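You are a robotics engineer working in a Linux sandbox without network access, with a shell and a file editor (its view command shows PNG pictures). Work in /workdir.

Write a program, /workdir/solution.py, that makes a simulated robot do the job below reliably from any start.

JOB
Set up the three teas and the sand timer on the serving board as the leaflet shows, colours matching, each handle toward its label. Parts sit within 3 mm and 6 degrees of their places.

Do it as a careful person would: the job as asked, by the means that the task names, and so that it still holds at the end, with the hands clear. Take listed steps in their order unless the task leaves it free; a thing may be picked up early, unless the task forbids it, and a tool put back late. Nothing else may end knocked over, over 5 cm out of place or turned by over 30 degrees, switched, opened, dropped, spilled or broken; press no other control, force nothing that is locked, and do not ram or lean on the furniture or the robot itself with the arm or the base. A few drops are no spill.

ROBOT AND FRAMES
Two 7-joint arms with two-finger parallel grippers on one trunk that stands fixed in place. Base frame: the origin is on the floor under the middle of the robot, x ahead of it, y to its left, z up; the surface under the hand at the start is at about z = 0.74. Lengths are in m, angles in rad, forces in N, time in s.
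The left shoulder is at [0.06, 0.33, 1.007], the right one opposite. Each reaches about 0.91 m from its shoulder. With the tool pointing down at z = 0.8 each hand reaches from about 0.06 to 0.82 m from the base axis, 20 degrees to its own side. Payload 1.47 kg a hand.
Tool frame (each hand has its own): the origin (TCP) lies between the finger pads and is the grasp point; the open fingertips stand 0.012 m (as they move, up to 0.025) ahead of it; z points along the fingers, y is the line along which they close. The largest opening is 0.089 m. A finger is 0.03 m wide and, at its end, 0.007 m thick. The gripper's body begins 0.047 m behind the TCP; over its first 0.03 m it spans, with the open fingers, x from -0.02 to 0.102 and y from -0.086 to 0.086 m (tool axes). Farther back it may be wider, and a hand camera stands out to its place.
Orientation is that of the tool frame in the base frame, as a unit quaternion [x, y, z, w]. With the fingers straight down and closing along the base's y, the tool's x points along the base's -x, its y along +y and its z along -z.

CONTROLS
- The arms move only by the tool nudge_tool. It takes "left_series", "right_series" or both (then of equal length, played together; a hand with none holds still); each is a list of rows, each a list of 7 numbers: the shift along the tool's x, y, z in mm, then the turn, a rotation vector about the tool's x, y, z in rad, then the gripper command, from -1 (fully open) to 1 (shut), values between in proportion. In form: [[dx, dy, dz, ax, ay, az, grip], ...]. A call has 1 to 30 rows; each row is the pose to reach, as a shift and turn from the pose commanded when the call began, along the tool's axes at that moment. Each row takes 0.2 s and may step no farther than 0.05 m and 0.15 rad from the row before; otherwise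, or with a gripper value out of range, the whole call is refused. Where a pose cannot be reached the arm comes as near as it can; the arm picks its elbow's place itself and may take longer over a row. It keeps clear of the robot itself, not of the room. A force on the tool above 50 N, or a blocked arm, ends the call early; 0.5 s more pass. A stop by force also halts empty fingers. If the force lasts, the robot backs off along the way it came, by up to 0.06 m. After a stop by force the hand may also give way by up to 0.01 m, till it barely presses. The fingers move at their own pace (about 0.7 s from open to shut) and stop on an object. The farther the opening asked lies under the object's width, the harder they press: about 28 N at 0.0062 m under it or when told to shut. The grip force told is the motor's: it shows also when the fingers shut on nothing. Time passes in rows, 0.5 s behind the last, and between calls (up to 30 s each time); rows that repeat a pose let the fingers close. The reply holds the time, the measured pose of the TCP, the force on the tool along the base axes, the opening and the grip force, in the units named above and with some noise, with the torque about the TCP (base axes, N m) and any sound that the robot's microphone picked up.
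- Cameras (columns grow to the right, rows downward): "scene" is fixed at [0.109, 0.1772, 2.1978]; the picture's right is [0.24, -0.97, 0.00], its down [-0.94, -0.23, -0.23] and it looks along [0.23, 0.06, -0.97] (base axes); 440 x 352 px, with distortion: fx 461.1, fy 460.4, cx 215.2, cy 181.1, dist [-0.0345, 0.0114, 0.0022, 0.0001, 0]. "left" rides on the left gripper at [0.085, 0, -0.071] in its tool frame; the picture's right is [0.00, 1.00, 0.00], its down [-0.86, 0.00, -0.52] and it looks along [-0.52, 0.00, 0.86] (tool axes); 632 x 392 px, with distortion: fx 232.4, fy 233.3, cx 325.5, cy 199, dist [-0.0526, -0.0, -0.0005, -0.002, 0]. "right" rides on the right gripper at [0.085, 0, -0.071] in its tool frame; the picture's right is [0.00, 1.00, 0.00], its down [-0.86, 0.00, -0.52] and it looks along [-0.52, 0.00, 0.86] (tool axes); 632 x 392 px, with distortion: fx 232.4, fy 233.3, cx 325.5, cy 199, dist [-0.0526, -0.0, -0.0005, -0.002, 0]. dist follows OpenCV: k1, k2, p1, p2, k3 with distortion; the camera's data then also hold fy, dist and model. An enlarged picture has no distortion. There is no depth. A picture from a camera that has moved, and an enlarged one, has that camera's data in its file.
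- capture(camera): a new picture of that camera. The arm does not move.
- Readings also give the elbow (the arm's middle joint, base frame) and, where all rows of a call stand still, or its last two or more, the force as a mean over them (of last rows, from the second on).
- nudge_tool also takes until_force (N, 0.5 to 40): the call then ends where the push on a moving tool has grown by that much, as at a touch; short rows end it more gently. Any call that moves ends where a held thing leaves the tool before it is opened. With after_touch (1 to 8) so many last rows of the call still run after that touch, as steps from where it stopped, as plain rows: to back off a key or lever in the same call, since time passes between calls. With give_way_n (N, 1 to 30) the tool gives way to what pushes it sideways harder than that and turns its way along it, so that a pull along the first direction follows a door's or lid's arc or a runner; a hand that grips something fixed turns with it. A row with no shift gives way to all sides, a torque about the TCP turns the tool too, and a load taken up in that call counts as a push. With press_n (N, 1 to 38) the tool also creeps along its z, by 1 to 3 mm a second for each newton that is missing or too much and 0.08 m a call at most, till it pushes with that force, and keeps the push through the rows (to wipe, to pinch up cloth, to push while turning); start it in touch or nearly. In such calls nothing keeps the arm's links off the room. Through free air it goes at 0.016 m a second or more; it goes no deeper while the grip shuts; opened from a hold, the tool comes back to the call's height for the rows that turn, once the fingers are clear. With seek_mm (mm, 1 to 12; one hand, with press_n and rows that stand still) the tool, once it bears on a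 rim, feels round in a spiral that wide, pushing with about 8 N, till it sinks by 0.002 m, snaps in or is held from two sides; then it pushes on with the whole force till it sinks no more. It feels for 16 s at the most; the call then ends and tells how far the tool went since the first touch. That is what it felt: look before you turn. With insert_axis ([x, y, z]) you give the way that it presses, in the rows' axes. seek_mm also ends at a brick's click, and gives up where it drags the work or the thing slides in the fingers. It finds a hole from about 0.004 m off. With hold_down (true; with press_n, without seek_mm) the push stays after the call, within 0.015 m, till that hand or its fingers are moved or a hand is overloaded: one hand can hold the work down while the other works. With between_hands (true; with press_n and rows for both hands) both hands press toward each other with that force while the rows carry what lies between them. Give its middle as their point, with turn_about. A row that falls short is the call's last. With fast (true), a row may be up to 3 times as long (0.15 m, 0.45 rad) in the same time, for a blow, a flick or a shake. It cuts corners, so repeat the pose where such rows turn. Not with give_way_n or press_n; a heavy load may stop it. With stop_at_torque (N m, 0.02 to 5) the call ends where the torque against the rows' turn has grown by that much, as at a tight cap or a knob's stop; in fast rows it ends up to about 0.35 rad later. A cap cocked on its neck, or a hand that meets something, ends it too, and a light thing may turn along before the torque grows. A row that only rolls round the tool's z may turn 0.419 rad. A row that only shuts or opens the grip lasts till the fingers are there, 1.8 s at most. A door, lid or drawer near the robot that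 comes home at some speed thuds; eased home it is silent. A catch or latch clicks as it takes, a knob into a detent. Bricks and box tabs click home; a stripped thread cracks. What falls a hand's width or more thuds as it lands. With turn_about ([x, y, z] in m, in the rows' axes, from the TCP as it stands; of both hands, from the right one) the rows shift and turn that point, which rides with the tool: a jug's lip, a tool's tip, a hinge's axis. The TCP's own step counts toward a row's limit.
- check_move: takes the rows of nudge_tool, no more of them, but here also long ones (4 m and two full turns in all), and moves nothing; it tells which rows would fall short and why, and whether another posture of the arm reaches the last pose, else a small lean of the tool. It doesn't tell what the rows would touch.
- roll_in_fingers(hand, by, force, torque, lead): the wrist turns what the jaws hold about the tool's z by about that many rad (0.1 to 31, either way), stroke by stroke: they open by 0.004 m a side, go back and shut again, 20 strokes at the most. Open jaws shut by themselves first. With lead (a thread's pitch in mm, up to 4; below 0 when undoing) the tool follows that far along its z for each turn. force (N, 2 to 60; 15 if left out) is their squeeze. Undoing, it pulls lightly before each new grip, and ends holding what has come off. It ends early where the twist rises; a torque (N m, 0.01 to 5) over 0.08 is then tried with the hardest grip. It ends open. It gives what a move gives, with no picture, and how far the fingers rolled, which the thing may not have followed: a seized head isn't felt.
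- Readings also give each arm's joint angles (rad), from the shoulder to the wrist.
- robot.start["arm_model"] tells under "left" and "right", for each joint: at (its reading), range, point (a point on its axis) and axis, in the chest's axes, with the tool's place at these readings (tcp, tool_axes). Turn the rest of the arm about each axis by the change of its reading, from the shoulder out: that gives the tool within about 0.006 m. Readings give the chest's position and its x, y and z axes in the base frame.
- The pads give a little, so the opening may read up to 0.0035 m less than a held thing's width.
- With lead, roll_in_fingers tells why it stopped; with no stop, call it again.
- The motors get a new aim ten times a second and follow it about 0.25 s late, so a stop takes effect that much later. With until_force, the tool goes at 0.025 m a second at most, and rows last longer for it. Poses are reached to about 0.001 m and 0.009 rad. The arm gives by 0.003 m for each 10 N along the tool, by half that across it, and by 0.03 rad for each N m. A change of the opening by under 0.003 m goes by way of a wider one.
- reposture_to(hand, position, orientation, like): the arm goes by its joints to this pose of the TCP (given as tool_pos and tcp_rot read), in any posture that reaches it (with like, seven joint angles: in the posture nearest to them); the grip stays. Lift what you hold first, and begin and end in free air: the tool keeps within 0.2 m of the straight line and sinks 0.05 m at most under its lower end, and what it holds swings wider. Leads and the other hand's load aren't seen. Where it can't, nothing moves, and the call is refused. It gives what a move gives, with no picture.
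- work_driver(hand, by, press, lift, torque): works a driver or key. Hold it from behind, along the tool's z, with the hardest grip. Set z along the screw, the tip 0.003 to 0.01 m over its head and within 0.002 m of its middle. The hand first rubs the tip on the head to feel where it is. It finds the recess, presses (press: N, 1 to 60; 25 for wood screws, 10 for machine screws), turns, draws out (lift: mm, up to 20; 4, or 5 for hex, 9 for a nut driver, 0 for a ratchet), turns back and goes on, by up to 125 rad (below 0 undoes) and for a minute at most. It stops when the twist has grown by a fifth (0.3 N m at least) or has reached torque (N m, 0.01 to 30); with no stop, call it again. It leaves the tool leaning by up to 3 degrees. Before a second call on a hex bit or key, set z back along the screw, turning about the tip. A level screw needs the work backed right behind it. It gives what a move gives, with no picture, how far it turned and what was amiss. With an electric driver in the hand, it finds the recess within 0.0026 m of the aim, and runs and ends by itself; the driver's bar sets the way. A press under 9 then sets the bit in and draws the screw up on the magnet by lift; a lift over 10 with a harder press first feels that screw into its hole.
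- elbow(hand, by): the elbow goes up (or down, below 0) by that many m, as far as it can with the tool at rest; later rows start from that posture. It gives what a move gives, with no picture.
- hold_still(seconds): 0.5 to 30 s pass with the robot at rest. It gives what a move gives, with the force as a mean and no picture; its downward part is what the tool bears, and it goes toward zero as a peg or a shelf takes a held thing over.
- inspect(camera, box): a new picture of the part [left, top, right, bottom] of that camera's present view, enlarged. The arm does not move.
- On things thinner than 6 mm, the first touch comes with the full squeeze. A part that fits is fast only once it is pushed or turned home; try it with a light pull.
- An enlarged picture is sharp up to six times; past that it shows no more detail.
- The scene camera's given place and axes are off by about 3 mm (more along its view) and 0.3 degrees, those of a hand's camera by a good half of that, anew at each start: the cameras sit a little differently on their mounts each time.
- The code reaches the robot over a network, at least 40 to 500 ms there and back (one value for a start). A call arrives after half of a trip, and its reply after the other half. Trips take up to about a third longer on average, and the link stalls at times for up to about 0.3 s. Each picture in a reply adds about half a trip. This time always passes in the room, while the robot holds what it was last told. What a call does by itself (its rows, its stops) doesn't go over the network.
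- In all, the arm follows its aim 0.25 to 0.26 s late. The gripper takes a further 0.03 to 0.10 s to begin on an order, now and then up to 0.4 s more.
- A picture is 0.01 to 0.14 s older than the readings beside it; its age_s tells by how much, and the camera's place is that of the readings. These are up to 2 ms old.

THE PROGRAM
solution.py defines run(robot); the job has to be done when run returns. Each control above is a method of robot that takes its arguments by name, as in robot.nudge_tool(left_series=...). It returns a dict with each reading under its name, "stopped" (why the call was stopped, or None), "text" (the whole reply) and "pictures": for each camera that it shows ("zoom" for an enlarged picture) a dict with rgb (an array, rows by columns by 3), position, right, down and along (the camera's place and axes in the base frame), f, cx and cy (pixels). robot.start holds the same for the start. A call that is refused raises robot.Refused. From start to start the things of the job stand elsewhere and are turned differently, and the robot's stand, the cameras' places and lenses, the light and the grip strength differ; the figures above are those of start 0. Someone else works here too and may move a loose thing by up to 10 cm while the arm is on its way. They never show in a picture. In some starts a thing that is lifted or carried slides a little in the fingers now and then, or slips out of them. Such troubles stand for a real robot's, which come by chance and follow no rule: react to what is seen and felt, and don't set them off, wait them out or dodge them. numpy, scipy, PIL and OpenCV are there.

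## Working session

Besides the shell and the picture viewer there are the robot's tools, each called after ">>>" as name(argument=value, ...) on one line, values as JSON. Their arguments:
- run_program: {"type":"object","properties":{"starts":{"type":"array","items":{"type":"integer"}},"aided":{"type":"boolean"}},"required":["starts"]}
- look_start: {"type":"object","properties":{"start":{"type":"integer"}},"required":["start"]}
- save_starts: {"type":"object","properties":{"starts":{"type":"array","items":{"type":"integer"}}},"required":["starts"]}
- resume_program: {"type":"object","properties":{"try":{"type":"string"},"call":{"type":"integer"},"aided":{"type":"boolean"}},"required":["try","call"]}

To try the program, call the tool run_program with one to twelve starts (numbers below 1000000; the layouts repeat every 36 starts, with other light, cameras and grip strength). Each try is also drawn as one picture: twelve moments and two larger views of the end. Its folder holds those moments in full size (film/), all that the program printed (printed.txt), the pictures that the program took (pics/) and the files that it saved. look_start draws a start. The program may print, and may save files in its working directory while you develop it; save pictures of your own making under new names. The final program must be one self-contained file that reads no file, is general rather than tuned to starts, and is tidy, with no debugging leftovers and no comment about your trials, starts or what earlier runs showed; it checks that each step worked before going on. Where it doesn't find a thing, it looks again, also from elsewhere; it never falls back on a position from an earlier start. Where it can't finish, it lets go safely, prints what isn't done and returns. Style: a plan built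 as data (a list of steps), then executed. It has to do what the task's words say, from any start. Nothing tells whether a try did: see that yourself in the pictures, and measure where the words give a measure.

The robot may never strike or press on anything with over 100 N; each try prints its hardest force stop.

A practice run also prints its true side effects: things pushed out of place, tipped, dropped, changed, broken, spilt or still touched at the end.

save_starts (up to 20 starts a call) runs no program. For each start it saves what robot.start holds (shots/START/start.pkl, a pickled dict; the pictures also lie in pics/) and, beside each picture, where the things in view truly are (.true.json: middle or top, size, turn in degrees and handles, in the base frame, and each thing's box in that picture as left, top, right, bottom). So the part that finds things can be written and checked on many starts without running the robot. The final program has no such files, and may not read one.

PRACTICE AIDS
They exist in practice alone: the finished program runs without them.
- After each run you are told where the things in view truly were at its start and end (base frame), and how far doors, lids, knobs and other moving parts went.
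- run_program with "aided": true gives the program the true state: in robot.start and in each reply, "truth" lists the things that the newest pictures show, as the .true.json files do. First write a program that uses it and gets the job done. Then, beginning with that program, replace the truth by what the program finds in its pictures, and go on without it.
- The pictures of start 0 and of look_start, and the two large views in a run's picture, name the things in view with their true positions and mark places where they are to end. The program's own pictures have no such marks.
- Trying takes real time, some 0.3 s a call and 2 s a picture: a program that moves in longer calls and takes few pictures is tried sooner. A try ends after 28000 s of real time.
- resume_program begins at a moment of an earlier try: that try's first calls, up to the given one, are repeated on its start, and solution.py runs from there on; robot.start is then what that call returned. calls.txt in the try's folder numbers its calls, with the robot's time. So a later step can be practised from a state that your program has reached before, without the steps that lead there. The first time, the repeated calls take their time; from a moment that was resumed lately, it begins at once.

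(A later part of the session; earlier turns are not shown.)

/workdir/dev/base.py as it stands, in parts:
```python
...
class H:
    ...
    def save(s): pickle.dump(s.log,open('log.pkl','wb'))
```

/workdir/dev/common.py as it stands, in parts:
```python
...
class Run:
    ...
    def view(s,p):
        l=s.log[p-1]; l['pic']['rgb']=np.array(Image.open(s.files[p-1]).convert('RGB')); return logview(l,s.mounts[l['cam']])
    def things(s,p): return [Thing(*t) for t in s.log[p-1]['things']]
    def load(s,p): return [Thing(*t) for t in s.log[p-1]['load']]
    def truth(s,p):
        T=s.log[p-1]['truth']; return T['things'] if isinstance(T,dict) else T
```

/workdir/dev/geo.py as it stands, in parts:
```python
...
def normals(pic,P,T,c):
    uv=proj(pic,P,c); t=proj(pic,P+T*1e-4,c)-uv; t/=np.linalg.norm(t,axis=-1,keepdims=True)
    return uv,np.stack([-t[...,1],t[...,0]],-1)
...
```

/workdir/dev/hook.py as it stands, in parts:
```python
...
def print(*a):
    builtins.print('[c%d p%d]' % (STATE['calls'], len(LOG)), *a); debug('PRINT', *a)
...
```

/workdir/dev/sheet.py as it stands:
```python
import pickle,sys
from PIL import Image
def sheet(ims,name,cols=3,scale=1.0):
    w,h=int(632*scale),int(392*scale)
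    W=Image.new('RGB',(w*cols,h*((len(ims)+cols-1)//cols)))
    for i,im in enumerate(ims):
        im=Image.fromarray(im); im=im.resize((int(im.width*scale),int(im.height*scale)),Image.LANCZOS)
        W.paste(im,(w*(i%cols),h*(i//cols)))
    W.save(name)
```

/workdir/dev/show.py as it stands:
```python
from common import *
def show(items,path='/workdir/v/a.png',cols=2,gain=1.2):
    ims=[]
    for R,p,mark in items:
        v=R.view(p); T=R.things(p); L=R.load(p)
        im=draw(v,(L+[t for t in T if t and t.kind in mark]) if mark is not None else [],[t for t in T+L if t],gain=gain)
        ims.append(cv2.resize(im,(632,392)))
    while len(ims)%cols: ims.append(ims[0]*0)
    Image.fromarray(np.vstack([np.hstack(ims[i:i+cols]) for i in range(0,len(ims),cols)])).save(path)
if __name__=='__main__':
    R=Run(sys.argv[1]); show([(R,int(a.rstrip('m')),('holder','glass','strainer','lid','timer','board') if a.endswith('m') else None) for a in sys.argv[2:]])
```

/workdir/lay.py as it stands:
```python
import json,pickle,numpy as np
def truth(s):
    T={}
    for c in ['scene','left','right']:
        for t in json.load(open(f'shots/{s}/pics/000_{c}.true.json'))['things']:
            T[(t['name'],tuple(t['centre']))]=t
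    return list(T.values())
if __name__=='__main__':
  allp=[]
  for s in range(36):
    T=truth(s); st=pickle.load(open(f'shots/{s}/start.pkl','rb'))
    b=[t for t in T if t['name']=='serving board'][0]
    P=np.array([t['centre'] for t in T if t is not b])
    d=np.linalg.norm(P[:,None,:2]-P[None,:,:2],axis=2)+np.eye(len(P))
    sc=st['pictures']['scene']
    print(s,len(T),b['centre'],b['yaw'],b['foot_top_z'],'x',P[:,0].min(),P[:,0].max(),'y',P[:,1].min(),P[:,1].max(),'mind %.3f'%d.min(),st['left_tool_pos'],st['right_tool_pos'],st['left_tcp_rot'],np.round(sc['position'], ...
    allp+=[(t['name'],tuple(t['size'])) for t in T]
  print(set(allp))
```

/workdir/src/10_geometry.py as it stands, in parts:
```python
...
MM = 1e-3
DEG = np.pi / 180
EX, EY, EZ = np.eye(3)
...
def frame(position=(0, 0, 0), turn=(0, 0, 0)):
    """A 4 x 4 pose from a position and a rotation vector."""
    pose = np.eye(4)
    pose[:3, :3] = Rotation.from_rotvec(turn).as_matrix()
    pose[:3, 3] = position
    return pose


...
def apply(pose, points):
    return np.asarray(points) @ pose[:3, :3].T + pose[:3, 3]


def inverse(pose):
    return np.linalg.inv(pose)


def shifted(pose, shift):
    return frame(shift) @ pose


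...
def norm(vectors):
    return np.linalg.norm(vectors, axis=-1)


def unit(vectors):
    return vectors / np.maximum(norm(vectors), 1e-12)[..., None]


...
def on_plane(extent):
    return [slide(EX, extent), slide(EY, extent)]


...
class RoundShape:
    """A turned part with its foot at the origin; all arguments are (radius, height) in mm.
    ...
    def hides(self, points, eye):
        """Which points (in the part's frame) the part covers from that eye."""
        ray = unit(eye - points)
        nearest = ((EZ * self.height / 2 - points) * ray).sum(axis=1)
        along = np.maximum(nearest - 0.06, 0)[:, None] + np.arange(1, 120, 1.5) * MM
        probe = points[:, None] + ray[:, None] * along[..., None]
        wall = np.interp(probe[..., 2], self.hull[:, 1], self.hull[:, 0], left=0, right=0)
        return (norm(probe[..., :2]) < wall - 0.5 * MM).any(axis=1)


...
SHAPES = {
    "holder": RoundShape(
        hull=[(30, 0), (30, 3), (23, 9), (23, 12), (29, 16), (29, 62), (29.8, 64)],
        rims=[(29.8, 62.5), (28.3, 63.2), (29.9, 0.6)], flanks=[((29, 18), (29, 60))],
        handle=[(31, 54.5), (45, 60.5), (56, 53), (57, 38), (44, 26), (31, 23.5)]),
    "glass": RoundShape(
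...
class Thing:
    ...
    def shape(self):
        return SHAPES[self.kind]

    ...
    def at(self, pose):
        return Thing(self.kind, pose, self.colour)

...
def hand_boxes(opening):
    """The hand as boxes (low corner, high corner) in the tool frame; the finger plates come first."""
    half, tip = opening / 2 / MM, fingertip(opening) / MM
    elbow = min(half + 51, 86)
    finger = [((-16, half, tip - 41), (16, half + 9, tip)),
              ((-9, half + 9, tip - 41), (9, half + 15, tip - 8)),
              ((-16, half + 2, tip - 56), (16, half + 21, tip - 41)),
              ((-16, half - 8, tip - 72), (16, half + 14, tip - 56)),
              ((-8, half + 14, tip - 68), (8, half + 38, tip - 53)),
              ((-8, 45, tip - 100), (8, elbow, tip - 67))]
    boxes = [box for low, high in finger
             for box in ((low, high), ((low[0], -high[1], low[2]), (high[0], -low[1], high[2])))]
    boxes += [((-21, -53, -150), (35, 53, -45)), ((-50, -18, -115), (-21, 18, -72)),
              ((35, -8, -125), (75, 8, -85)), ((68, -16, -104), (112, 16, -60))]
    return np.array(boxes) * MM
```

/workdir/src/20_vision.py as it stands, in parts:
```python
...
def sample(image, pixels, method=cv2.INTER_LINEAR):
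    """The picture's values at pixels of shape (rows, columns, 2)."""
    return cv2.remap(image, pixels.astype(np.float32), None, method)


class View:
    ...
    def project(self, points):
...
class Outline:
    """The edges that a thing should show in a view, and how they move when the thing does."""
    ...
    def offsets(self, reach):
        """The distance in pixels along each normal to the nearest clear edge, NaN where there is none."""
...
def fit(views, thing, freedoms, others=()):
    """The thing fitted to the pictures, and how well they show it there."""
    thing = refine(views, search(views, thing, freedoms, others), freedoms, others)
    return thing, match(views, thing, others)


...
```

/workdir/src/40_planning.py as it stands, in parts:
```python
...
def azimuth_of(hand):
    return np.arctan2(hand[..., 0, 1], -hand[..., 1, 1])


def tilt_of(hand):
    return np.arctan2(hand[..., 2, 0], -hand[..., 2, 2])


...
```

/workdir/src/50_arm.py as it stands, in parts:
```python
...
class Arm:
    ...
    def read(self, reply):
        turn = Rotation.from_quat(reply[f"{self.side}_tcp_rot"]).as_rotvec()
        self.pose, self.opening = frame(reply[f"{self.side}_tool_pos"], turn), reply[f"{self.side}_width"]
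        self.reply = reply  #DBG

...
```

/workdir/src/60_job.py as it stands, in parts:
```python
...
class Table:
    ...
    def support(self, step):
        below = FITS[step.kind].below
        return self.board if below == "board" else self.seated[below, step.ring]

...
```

View /workdir/v/a.png

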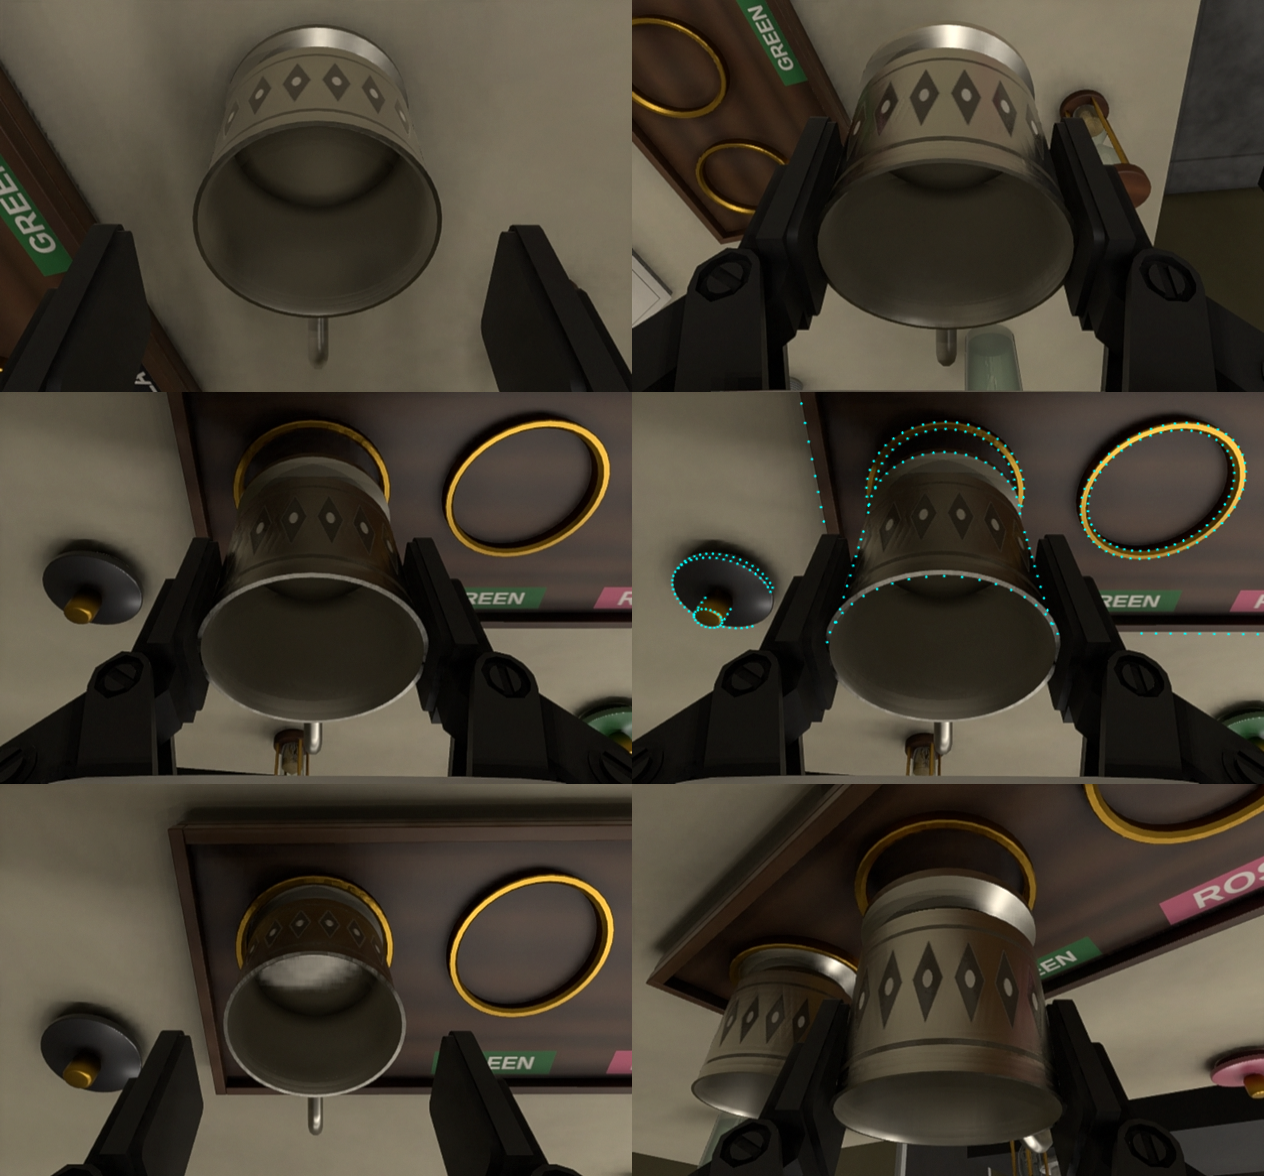

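```bash
cd /workdir/dev && cat > t15.py <<'E'
from common import *
R=Run('012_start9')
v=R.view(21); col=v.rgb[370:,300:330].mean(axis=(1,2)); print(col.round())
for x in (0,10,15,20,25):
    print(x, v.project(apply(v.hand,np.array([x,0,-47])*MM)).round(1))
ims=[]
for p in (19,31,22):
    v=R.view(p); L=R.load(p)[0]; L=fit([v],L,on_plane(.003))[0]; e=apply(inverse(L.pose),v.eye); a0=np.arctan2(e[1],e[0])
    A,Z=np.meshgrid(a0+np.linspace(-70,70,420)*DEG,np.arange(66,-2,-.125)*MM)
    P=apply(L.pose,np.dstack([.029*np.cos(A),.029*np.sin(A),Z])); im=np.clip(sample(v.rgb,v.project(P))*1.4,0,255).astype('u1')
    for z in range(0,66,5): cv2.putText(im,str(z),(12,int((66-z)*8)+4),0,.35,(0,255,255)); cv2.line(im,(0,int((66-z)*8)),(10,int((66-z)*8)),(0,255,255))
    ims.append(im); g=im[:,190:230].mean(axis=(1,2)); d=np.gradient(cv2.GaussianBlur(g,(0,0),1.5).ravel()); 
    print(p,[(float(66-i/8),round(float(d[i]),1)) for i in range(1,len(d)-1) if abs(d[i])>.8 and abs(d[i])>=max(abs(d[i-1]),abs(d[i+1]))])
Image.fromarray(np.hstack(ims)).save('../v/a.png')
E
python t15.py
```

```text
[81. 81. 81. 82. 82. 82. 83. 83. 83. 83. 81. 72. 71. 71. 71. 71. 72. 72. 71.]
0 [308.3 443.1]
10 [308.1 419.8]
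15 [308.  406.6]
20 [307.9 392.1]
25 [307.8 376.3]
19 [(65.625, 0.9), (61.25, 4.4), (59.875, 6.7), (54.625, -9.1), (53.125, 8.8), (21.25, -6.3), (19.75, 6.0), (14.0, 15.8), (-1.25, -15.8)]
31 [(65.375, -1.1), (62.125, 9.7), (61.25, 0.9), (60.25, -1.1), (58.125, 0.9), (56.375, -9.1), (55.0, 8.9), (23.875, -6.1), (22.5, 5.7), (16.625, -8.7), (15.625, 3.4), (11.625, 3.5), (8.875, 1.9), (3.125, -8.4), (-0.375, -3.1)]
22 [(61.5, 18.7), (60.0, -18.3), (54.875, -2.7), (53.5, 2.3), (21.625, -1.6), (20.25, 1.3), (14.375, 1.0), (5.25, 1.6), (-0.625, -5.5)]
```

View /workdir/v/a.png

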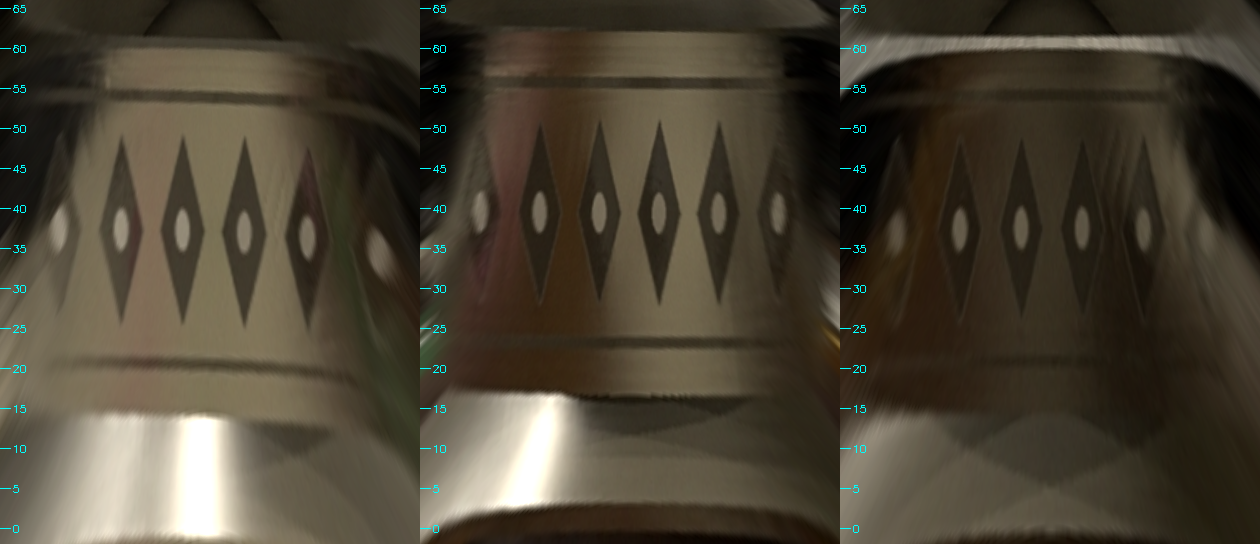

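```bash
cd /workdir && python - <<'E'
p='src/10_geometry.py'; s=open(p).read()
s=s.replace('''    boxes += [((-21, -53, -150), (35, 53, -45)), ((-50, -18, -115), (-21, 18, -72)),
              ((35, -8, -125), (75, 8, -85)), ((68, -16, -104), (112, 16, -60))]''','''    boxes += [((-21, -53, -55), (23, 53, -47)), ((-21, -53, -150), (35, 53, -55)), ((-50, -18, -115), (-21, 18, -72)),
              ((35, -8, -125), (75, 8, -85)), ((68, -16, -104), (112, 16, -60))]''')
open(p,'w').write(s)
E
cd dev && cat > rims2.py <<'E'
from common import *
kind=sys.argv[1]
RIMS=eval(sys.argv[2]); S0=SHAPES[kind]; HU=S0.hull/MM; FL=S0.flanks/MM
V=[]
for run in sys.argv[3:]:
    R=Run(run); seen=set()
    for p in range(17,len(R.log)):
        L=R.load(p); N=R.load(p+1)
        if not L and N and N[0].kind==kind:
            v=R.view(p); T=R.things(p); t=min([t for t in T if t.kind==kind],key=lambda t:norm(t.foot-N[0].foot)); V.append((run,p,v,t,[u for u in T if u is not t]))
            V.append((run,p+1,R.view(p+1),N[0],R.things(p+1)))
print(len(V))
n=len(RIMS); x=np.zeros(2*n+3*len(V))
for it,reach in enumerate((4,3,2.5,2)):
    rr=np.array(RIMS)+x[:2*n].reshape(n,2); obs=[]
    for j,(run,p,v,t,o) in enumerate(V):
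        SHAPES[kind]=RoundShape(HU,rr)
        f,sc=fit([v],t,on_plane(.003),o) if it<2 else (t.at(shifted(t.pose,x[2*n+3*j:][:3]*MM)),0)
        x[2*n+3*j:2*n+3*j+3]=(f.foot-t.foot)/MM
        for i,(r,z) in enumerate(rr):
            SHAPES[kind]=RoundShape(HU,[(r,z)]); O=Outline(v,f,o)
            if len(O)<3: continue
            d=O.offsets(reach); g=np.isfinite(d); L=apply(inverse(f.pose),O.points[g])
            obs.append((j,i,unit(L[:,:2]),O.pixels[g]+O.normals[g]*d[g,None],O.normals[g],O.support().mean(),len(O)))
    def res(x,split=False):
        rr=np.array(RIMS)+x[:2*n].reshape(n,2); out=[]
        for j,i,u,px,nn,*_ in obs:
            v,t=V[j][2:4]; L=np.c_[u*rr[i,0],np.full(len(u),rr[i,1])]*MM
            out.append(((v.project(apply(t.pose,L)+x[2*n+3*j:][:3]*MM)-px)*nn).sum(1))
        return out if split else np.concatenate(out+[x[:2*n]*.5,x[2*n+2::3]*3])
    from scipy.sparse import lil_matrix
    m=len(res(x)); sp=lil_matrix((m,len(x))); k=0
    for j,i,u,*_ in obs: sp[k:k+len(u),2*i:2*i+2]=1; sp[k:k+len(u),2*n+3*j:2*n+3*j+3]=1; k+=len(u)
    for a in range(2*n): sp[k+a,a]=1
    for j in range(len(V)): sp[k+2*n+j,2*n+3*j+2]=1
    x=least_squares(res,x,loss='cauchy',f_scale=.5,max_nfev=15,jac_sparsity=sp).x; e=res(x,True)
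rr=np.array(RIMS)+x[:2*n].reshape(n,2)
for i in range(n):
    E=np.concatenate([a for a,o in zip(e,obs) if o[1]==i]); print('(%.2f,%.2f) n%d/%d e%.2f sup %.2f'%(*rr[i],len(E),sum(o[6] for o in obs if o[1]==i),np.median(np.abs(E)),np.mean([o[5] for o in obs if o[1]==i])))
print('dz',x[2*n+2::3].round(1))
E
export OMP_NUM_THREADS=1; python rims2.py holder "[(29.8,62.8),(28.3,63.5),(29,56.4),(29,55),(29,23.5),(29,22),(29,16.3),(29.9,.6)]" 011 012_start1/ 012_start6 012_start9 012_start17 012_start34 012_start4 2>&1 | tail -12
```

```text
Traceback (most recent call last):
  File "/workdir/dev/rims2.py", line 6, in <module>
    R=Run(run); seen=set()
  File "/workdir/dev/common.py", line 28, in __init__
    d=glob.glob(f'/workdir/runs/{d}*')[0]; P=pickle.load(open(d+'/log.pkl','rb')); s.log=P['log']; s.mounts={k:v.copy() for k,v in P['mounts'].items()}; s.dir=d
                                                         ~~~~^^^^^^^^^^^^^^^^^^^
FileNotFoundError: [Errno 2] No such file or directory: '/workdir/runs/012_start1/film/log.pkl'
```

```bash
cd /workdir/dev && sed -i "s|d=glob.glob(f'/workdir/runs/{d}\*')\[0\];|d=sorted(glob.glob(f'/workdir/runs/{d}*'))[0];|" common.py && export OMP_NUM_THREADS=1; python rims2.py holder "[(29.8,62.8),(28.3,63.5),(29,56.4),(29,55),(29,23.5),(29,22),(29,16.3),(29.9,.6)]" 011 012_start1 012_start6 012_start9 012_start17 012_start34 012_start4 2>&1 | tail -13
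```

```text
46
(29.83,62.33) n1561/1654 e0.20 sup 0.79
(28.68,62.53) n368/381 e0.31 sup 0.80
(28.92,56.25) n705/833 e0.24 sup 0.60
(29.09,55.05) n707/855 e0.19 sup 0.63
(28.91,23.83) n722/894 e0.26 sup 0.54
(29.11,22.51) n814/920 e0.27 sup 0.58
(28.85,16.38) n828/886 e0.21 sup 0.73
(30.02,0.86) n902/999 e0.37 sup 0.73
dz [ 0.1 -0.1 -0.1 -0.1  0.1 -0.1  0.1  0.  -0.   0.1  0.1  0.1  0.1 -0.1 -0.  -0.   0.1  0.  -0.   0.  -0.1 -0.2  0.1  0.  -0.1  0.1 -0.   0.   0.  -0.  -0.1 -0.1 -0.
  0.1  0.1  0.  -0.1  0.1 -0.  -0.1  0.1  0.1 -0.1  0.  -0.1 -0. ]
```

```bash
cd /workdir && python - <<'E'
p='src/10_geometry.py'; s=open(p).read()
s=s.replace('''        wall = np.interp(probe[..., 2], self.hull[:, 1], self.hull[:, 0], left=0, right=0)
        return (norm(probe[..., :2]) < wall - 0.5 * MM).any(axis=1)''','''        wall = np.interp(probe[..., 2], self.hull[:, 1], self.hull[:, 0], left=0)
        return ((norm(probe[..., :2]) < wall - 0.5 * MM) & (probe[..., 2] < self.height - 1.5 * MM)).any(axis=1)''')
open(p,'w').write(s)
E
cd dev; export OMP_NUM_THREADS=1; RS="011 012_start1 012_start6 012_start9 012_start17 012_start34"
(python rims2.py holder "[(29.83,62.4),(28.3,63.2),(28.92,56.25),(29.09,55.05),(28.9,23.8),(29.1,22.5),(28.85,16.4),(30,.8)]" $RS | grep -v '^ ' ;  python rims2.py glass "[(29,98.2),(26.6,98.2),(29,95.5),(25,2.4),(24.5,.3),(23,8)]" $RS | grep -v '^ ' ) > /tmp/a 2>&1 &
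(python rims2.py strainer "[(25.9,58.4),(22,58.4),(29.7,48.3),(29.7,46.8),(26,48.7),(20.5,1.6)]" $RS | grep -v '^ ';  python rims2.py lid "[(26.7,10.5),(26.7,7.4),(7,26.6),(7,13)]" $RS | grep -v '^ '; python rims2.py timer "[(15.9, 75.6), (15.9, 70.5), (15.9, 5.8), (15.9, 0.8)]" $RS | grep -v '^ ') > /tmp/b 2>&1; wait; cut -c1-100 /tmp/a /tmp/b; python show.py 012_start17 44 47 72 73 88 89
```

```text
40
(29.83,62.38) n1619/1741 e0.21 sup 0.79
(28.59,62.38) n1782/1860 e0.24 sup 0.83
(28.85,56.20) n668/778 e0.24 sup 0.61
(29.05,55.03) n660/789 e0.21 sup 0.64
(28.89,23.86) n640/780 e0.24 sup 0.55
(29.11,22.60) n714/806 e0.22 sup 0.59
(28.85,16.45) n722/773 e0.20 sup 0.74
(30.03,0.99) n787/874 e0.36 sup 0.73
dz [ 0.2  0.1 -0.2 -0.2  0.1 -0.2  0.1  0.   0.   0.2  0.1  0.   0.1 -0.2  0.   0.1  0.1  0.   0.   
Traceback (most recent call last):
  File "/workdir/dev/rims2.py", line 39, in <module>
    E=np.concatenate([a for a,o in zip(e,obs) if o[1]==i]); print('(%.2f,%.2f) n%d/%d e%.2f sup %.2f
ValueError: need at least one array to concatenate
38
(29.11,98.35) n1603/1634 e0.28 sup 0.89
(26.61,98.33) n1792/1824 e0.23 sup 0.88
(29.12,95.22) n1224/1427 e0.35 sup 0.78
(25.10,2.39) n723/733 e0.29 sup 0.86
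(24.76,0.67) n675/696 e0.47 sup 0.84
36
(25.96,58.43) n1435/1561 e0.24 sup 0.75
(22.15,58.44) n1679/1728 e0.20 sup 0.85
(29.75,47.53) n739/742 e0.18 sup 0.93
(29.75,47.54) n739/742 e0.17 sup 0.93
(26.13,48.14) n630/757 e0.51 sup 0.70
(20.44,1.60) n623/697 e0.47 sup 0.68
dz [-0.1 -0.  -0.1 -0.1  0.   0.1  0.   0.1 -0.1  0.   0.  -0.1  0.   0.1 -0.1  0.   0.1 -0.   0.1 -
36
(26.73,10.40) n1132/1170 e0.33 sup 0.84
(26.78,7.63) n772/811 e0.28 sup 0.89
(6.90,26.81) n414/642 e0.47 sup 0.58
(7.18,13.01) n192/357 e0.84 sup 0.26
dz [ 0.  -0.1  0.   0.   0.1 -0.1  0.1  0.   0.1  0.   0.1  0.1  0.  -0.1  0.  -0.1  0.1  0.1  0.  -
14
(15.93,75.55) n501/592 e0.33 sup 0.71
(15.92,70.23) n267/302 e0.23 sup 0.76
(15.95,6.12) n406/486 e0.36 sup 0.74
(15.92,1.01) n335/353 e0.28 sup 0.91
dz [-0.  -0.  -0.1 -0.1 -0.   0.1 -0.   0.  -0.1  0.1  0.1  0.2 -0.  -0. ]
```

View /workdir/v/a.png

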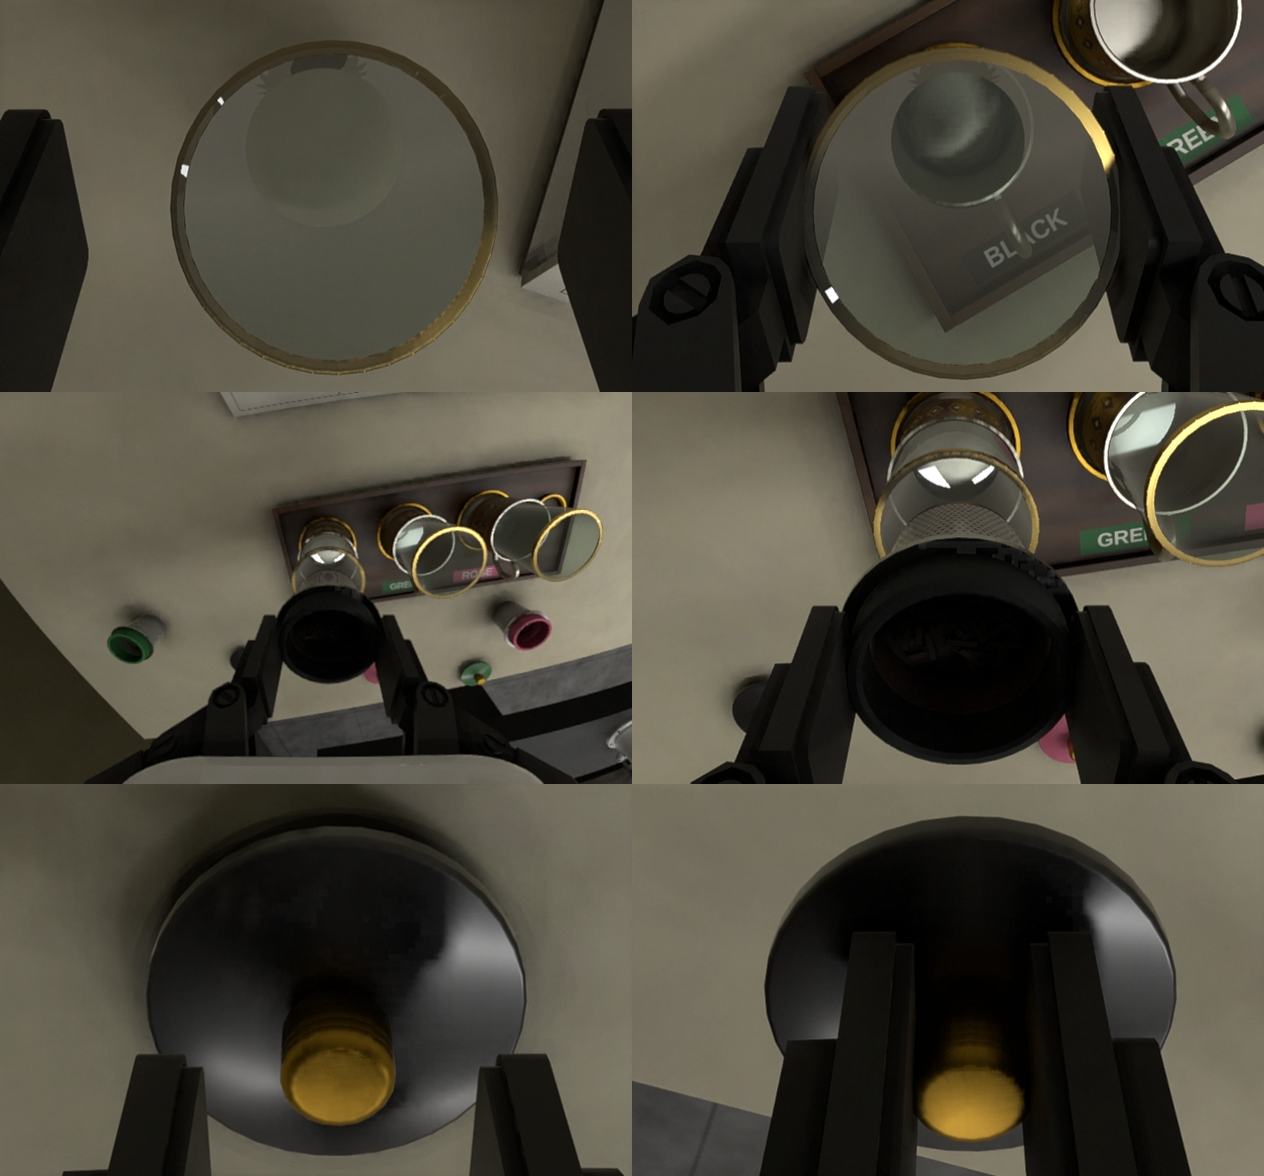

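```bash
cd /workdir/dev && cat > slides.py <<'E'
from common import *
NAMES = {'holder': 'glass holder', 'glass': 'tea glass', 'timer': 'sand timer', 'board': 'serving board'}
def true_of(R,p,part):
    T=R.truth(p)
    if not T: return None
    name = NAMES.get(part.kind) or f"{part.colour} strainer" + (' lid' if part.kind == 'lid' else '')
    c = apply(part.pose, [0, -.0153 * (part.kind == 'holder'), part.shape.height / 2])
    T=[t for t in T if t['name']==name]
    return min(T,key=lambda t:norm(t['centre']-c)) if T else None
if __name__=='__main__':
  for d in sys.argv[1:]:
   for run in sorted(glob.glob(f'/workdir/runs/{d}*')):
    R=Run(run.split('/')[-1]); ref=None; n=0
    for p in range(9,len(R.log)+1):
        L=R.load(p); l=R.log[p-1]; c=l['cam']
        if not L: ref=None; continue
        t=true_of(R,p,L[0])
        if t is None: continue
        H=frame(l['r'][c+'_tool_pos'],Rotation.from_quat(l['r'][c+'_tcp_rot']).as_rotvec()); az=azimuth_of(H)
        x=apply(inverse(frame(H[:3,3],EZ*az)),t['centre'])/MM; yaw=t['yaw']-az/DEG; w=l['r'][c+'_width']/MM
        if ref is None:
            n+=1; g=true_of(R,p-1,L[0]); ref=(x,yaw,g['tilt'] if g else 0,w); 
            if g and (abs((t['yaw']-g['yaw']+180)%360-180)>1.5): print(run[-12:],p,L[0],'at lift: dyaw',t['yaw']-g['yaw'],'tilt',t['tilt'])
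        dy=(yaw-ref[1]+180)%360-180
        if norm(x-ref[0])>2 or abs(dy)>1.6 or abs(t['tilt']-ref[2])>=1: print(run[-12:],p,L[0],'hand tilt %.0f'%(tilt_of(H)/DEG),'d',(x-ref[0]).round(1),'dyaw %.1f'%dy,'tilt',t['tilt'],'w %.1f->%.1f'%(ref[3],w)); ref=(x,yaw,t['tilt'],w)
    print(run[-12:],'carries',n)
E
python slides.py 011 012
```

```text
s/011_start0 98 timer hand tilt 15 d [0. 0. 0.] dyaw 0.0 tilt 1 w 31.6->31.6
s/011_start0 99 timer hand tilt 15 d [ 0.  -0.1  0.1] dyaw -0.2 tilt 0 w 31.6->31.6
s/011_start0 101 timer hand tilt 10 d [-4.   1.3 -0.2] dyaw 0.2 tilt 6 w 31.6->31.6
s/011_start0 carries 13
s/012_start1 26 holder hand tilt -0 d [-1.1 -1.3  0. ] dyaw 3.0 tilt 1 w 59.1->58.8
s/012_start1 28 holder hand tilt 0 d [-0.2  1.2  0. ] dyaw -0.4 tilt 2 w 58.8->58.8
s/012_start1 29 holder hand tilt -0 d [ 0.3 -0.7 -0.2] dyaw 0.5 tilt 1 w 58.8->58.8
s/012_start1 58 black strainer at lift: dyaw 2.0 tilt 0
s/012_start1 94 timer hand tilt -0 d [0. 0. 0.] dyaw 0.0 tilt 1 w 31.6->31.6
s/012_start1 carries 13
/012_start13 carries 0
/012_start17 35 holder hand tilt 30 d [-1.1  0.8 -0.5] dyaw -3.2 tilt 1 w 59.1->58.5
/012_start17 65 glass hand tilt 25 d [-2.9  0.2  1. ] dyaw 3.3 tilt 1 w 56.8->56.3
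/012_start17 67 glass hand tilt 21 d [-3.1  0.6 -0.5] dyaw 0.2 tilt 3 w 56.3->56.3
/012_start17 108 timer hand tilt 20 d [-0.5 -0.2  0.6] dyaw -0.7 tilt 1 w 31.9->31.9
/012_start17 carries 15
/012_start33 carries 1
/012_start34 40 glass hand tilt 0 d [0. 0. 0.] dyaw 0.0 tilt 1 w 57.0->57.0
/012_start34 41 glass hand tilt -0 d [-0.5 -0.5 -1. ] dyaw -0.1 tilt 0 w 57.0->57.0
/012_start34 42 glass hand tilt 0 d [-0.6  0.2  0.9] dyaw -0.0 tilt 1 w 57.0->57.0
/012_start34 64 green strainer hand tilt -0 d [0. 0. 0.] dyaw 0.0 tilt 1 w 51.2->51.2
/012_start34 carries 14
s/012_start4 34 holder hand tilt 5 d [ 0.1  0.3 -0.2] dyaw -0.3 tilt 1 w 58.7->58.7
s/012_start4 35 holder hand tilt 5 d [-0.5 -0.2 -0.1] dyaw -0.1 tilt 0 w 58.7->58.7
s/012_start4 carries 3
s/012_start6 49 glass hand tilt 0 d [0. 0. 0.] dyaw 0.0 tilt 1 w 57.2->57.2
s/012_start6 50 glass hand tilt 0 d [ 0.6  1.3 -0.4] dyaw 0.5 tilt 0 w 57.2->57.2
s/012_start6 55 black strainer at lift: dyaw 3.0 tilt 0
s/012_start6 56 black strainer hand tilt 0 d [-0.3 -0.   0.3] dyaw 0.0 tilt 1 w 50.5->50.5
s/012_start6 57 black strainer hand tilt 1 d [ 0.1 -0.  -1.2] dyaw 0.1 tilt 0 w 50.5->50.5
s/012_start6 carries 13
s/012_start9 41 holder hand tilt 1 d [ 0.9  0.4 -0.4] dyaw 0.4 tilt 1 w 58.9->58.9
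s/012_start9 77 pink strainer hand tilt 0 d [-0.4  0.1  0.6] dyaw 0.8 tilt 1 w 51.5->51.5
s/012_start9 78 pink strainer hand tilt -0 d [-0.2  0.5 -0.3] dyaw -0.0 tilt 0 w 51.5->51.5
s/012_start9 96 pink lid hand tilt -0 d [-0.   0.3  0.4] dyaw -0.3 tilt 1 w 15.0->15.0
s/012_start9 102 timer hand tilt -5 d [-0.4  0.1 -1.5] dyaw -0.4 tilt 1 w 31.1->31.1
s/012_start9 carries 14
```

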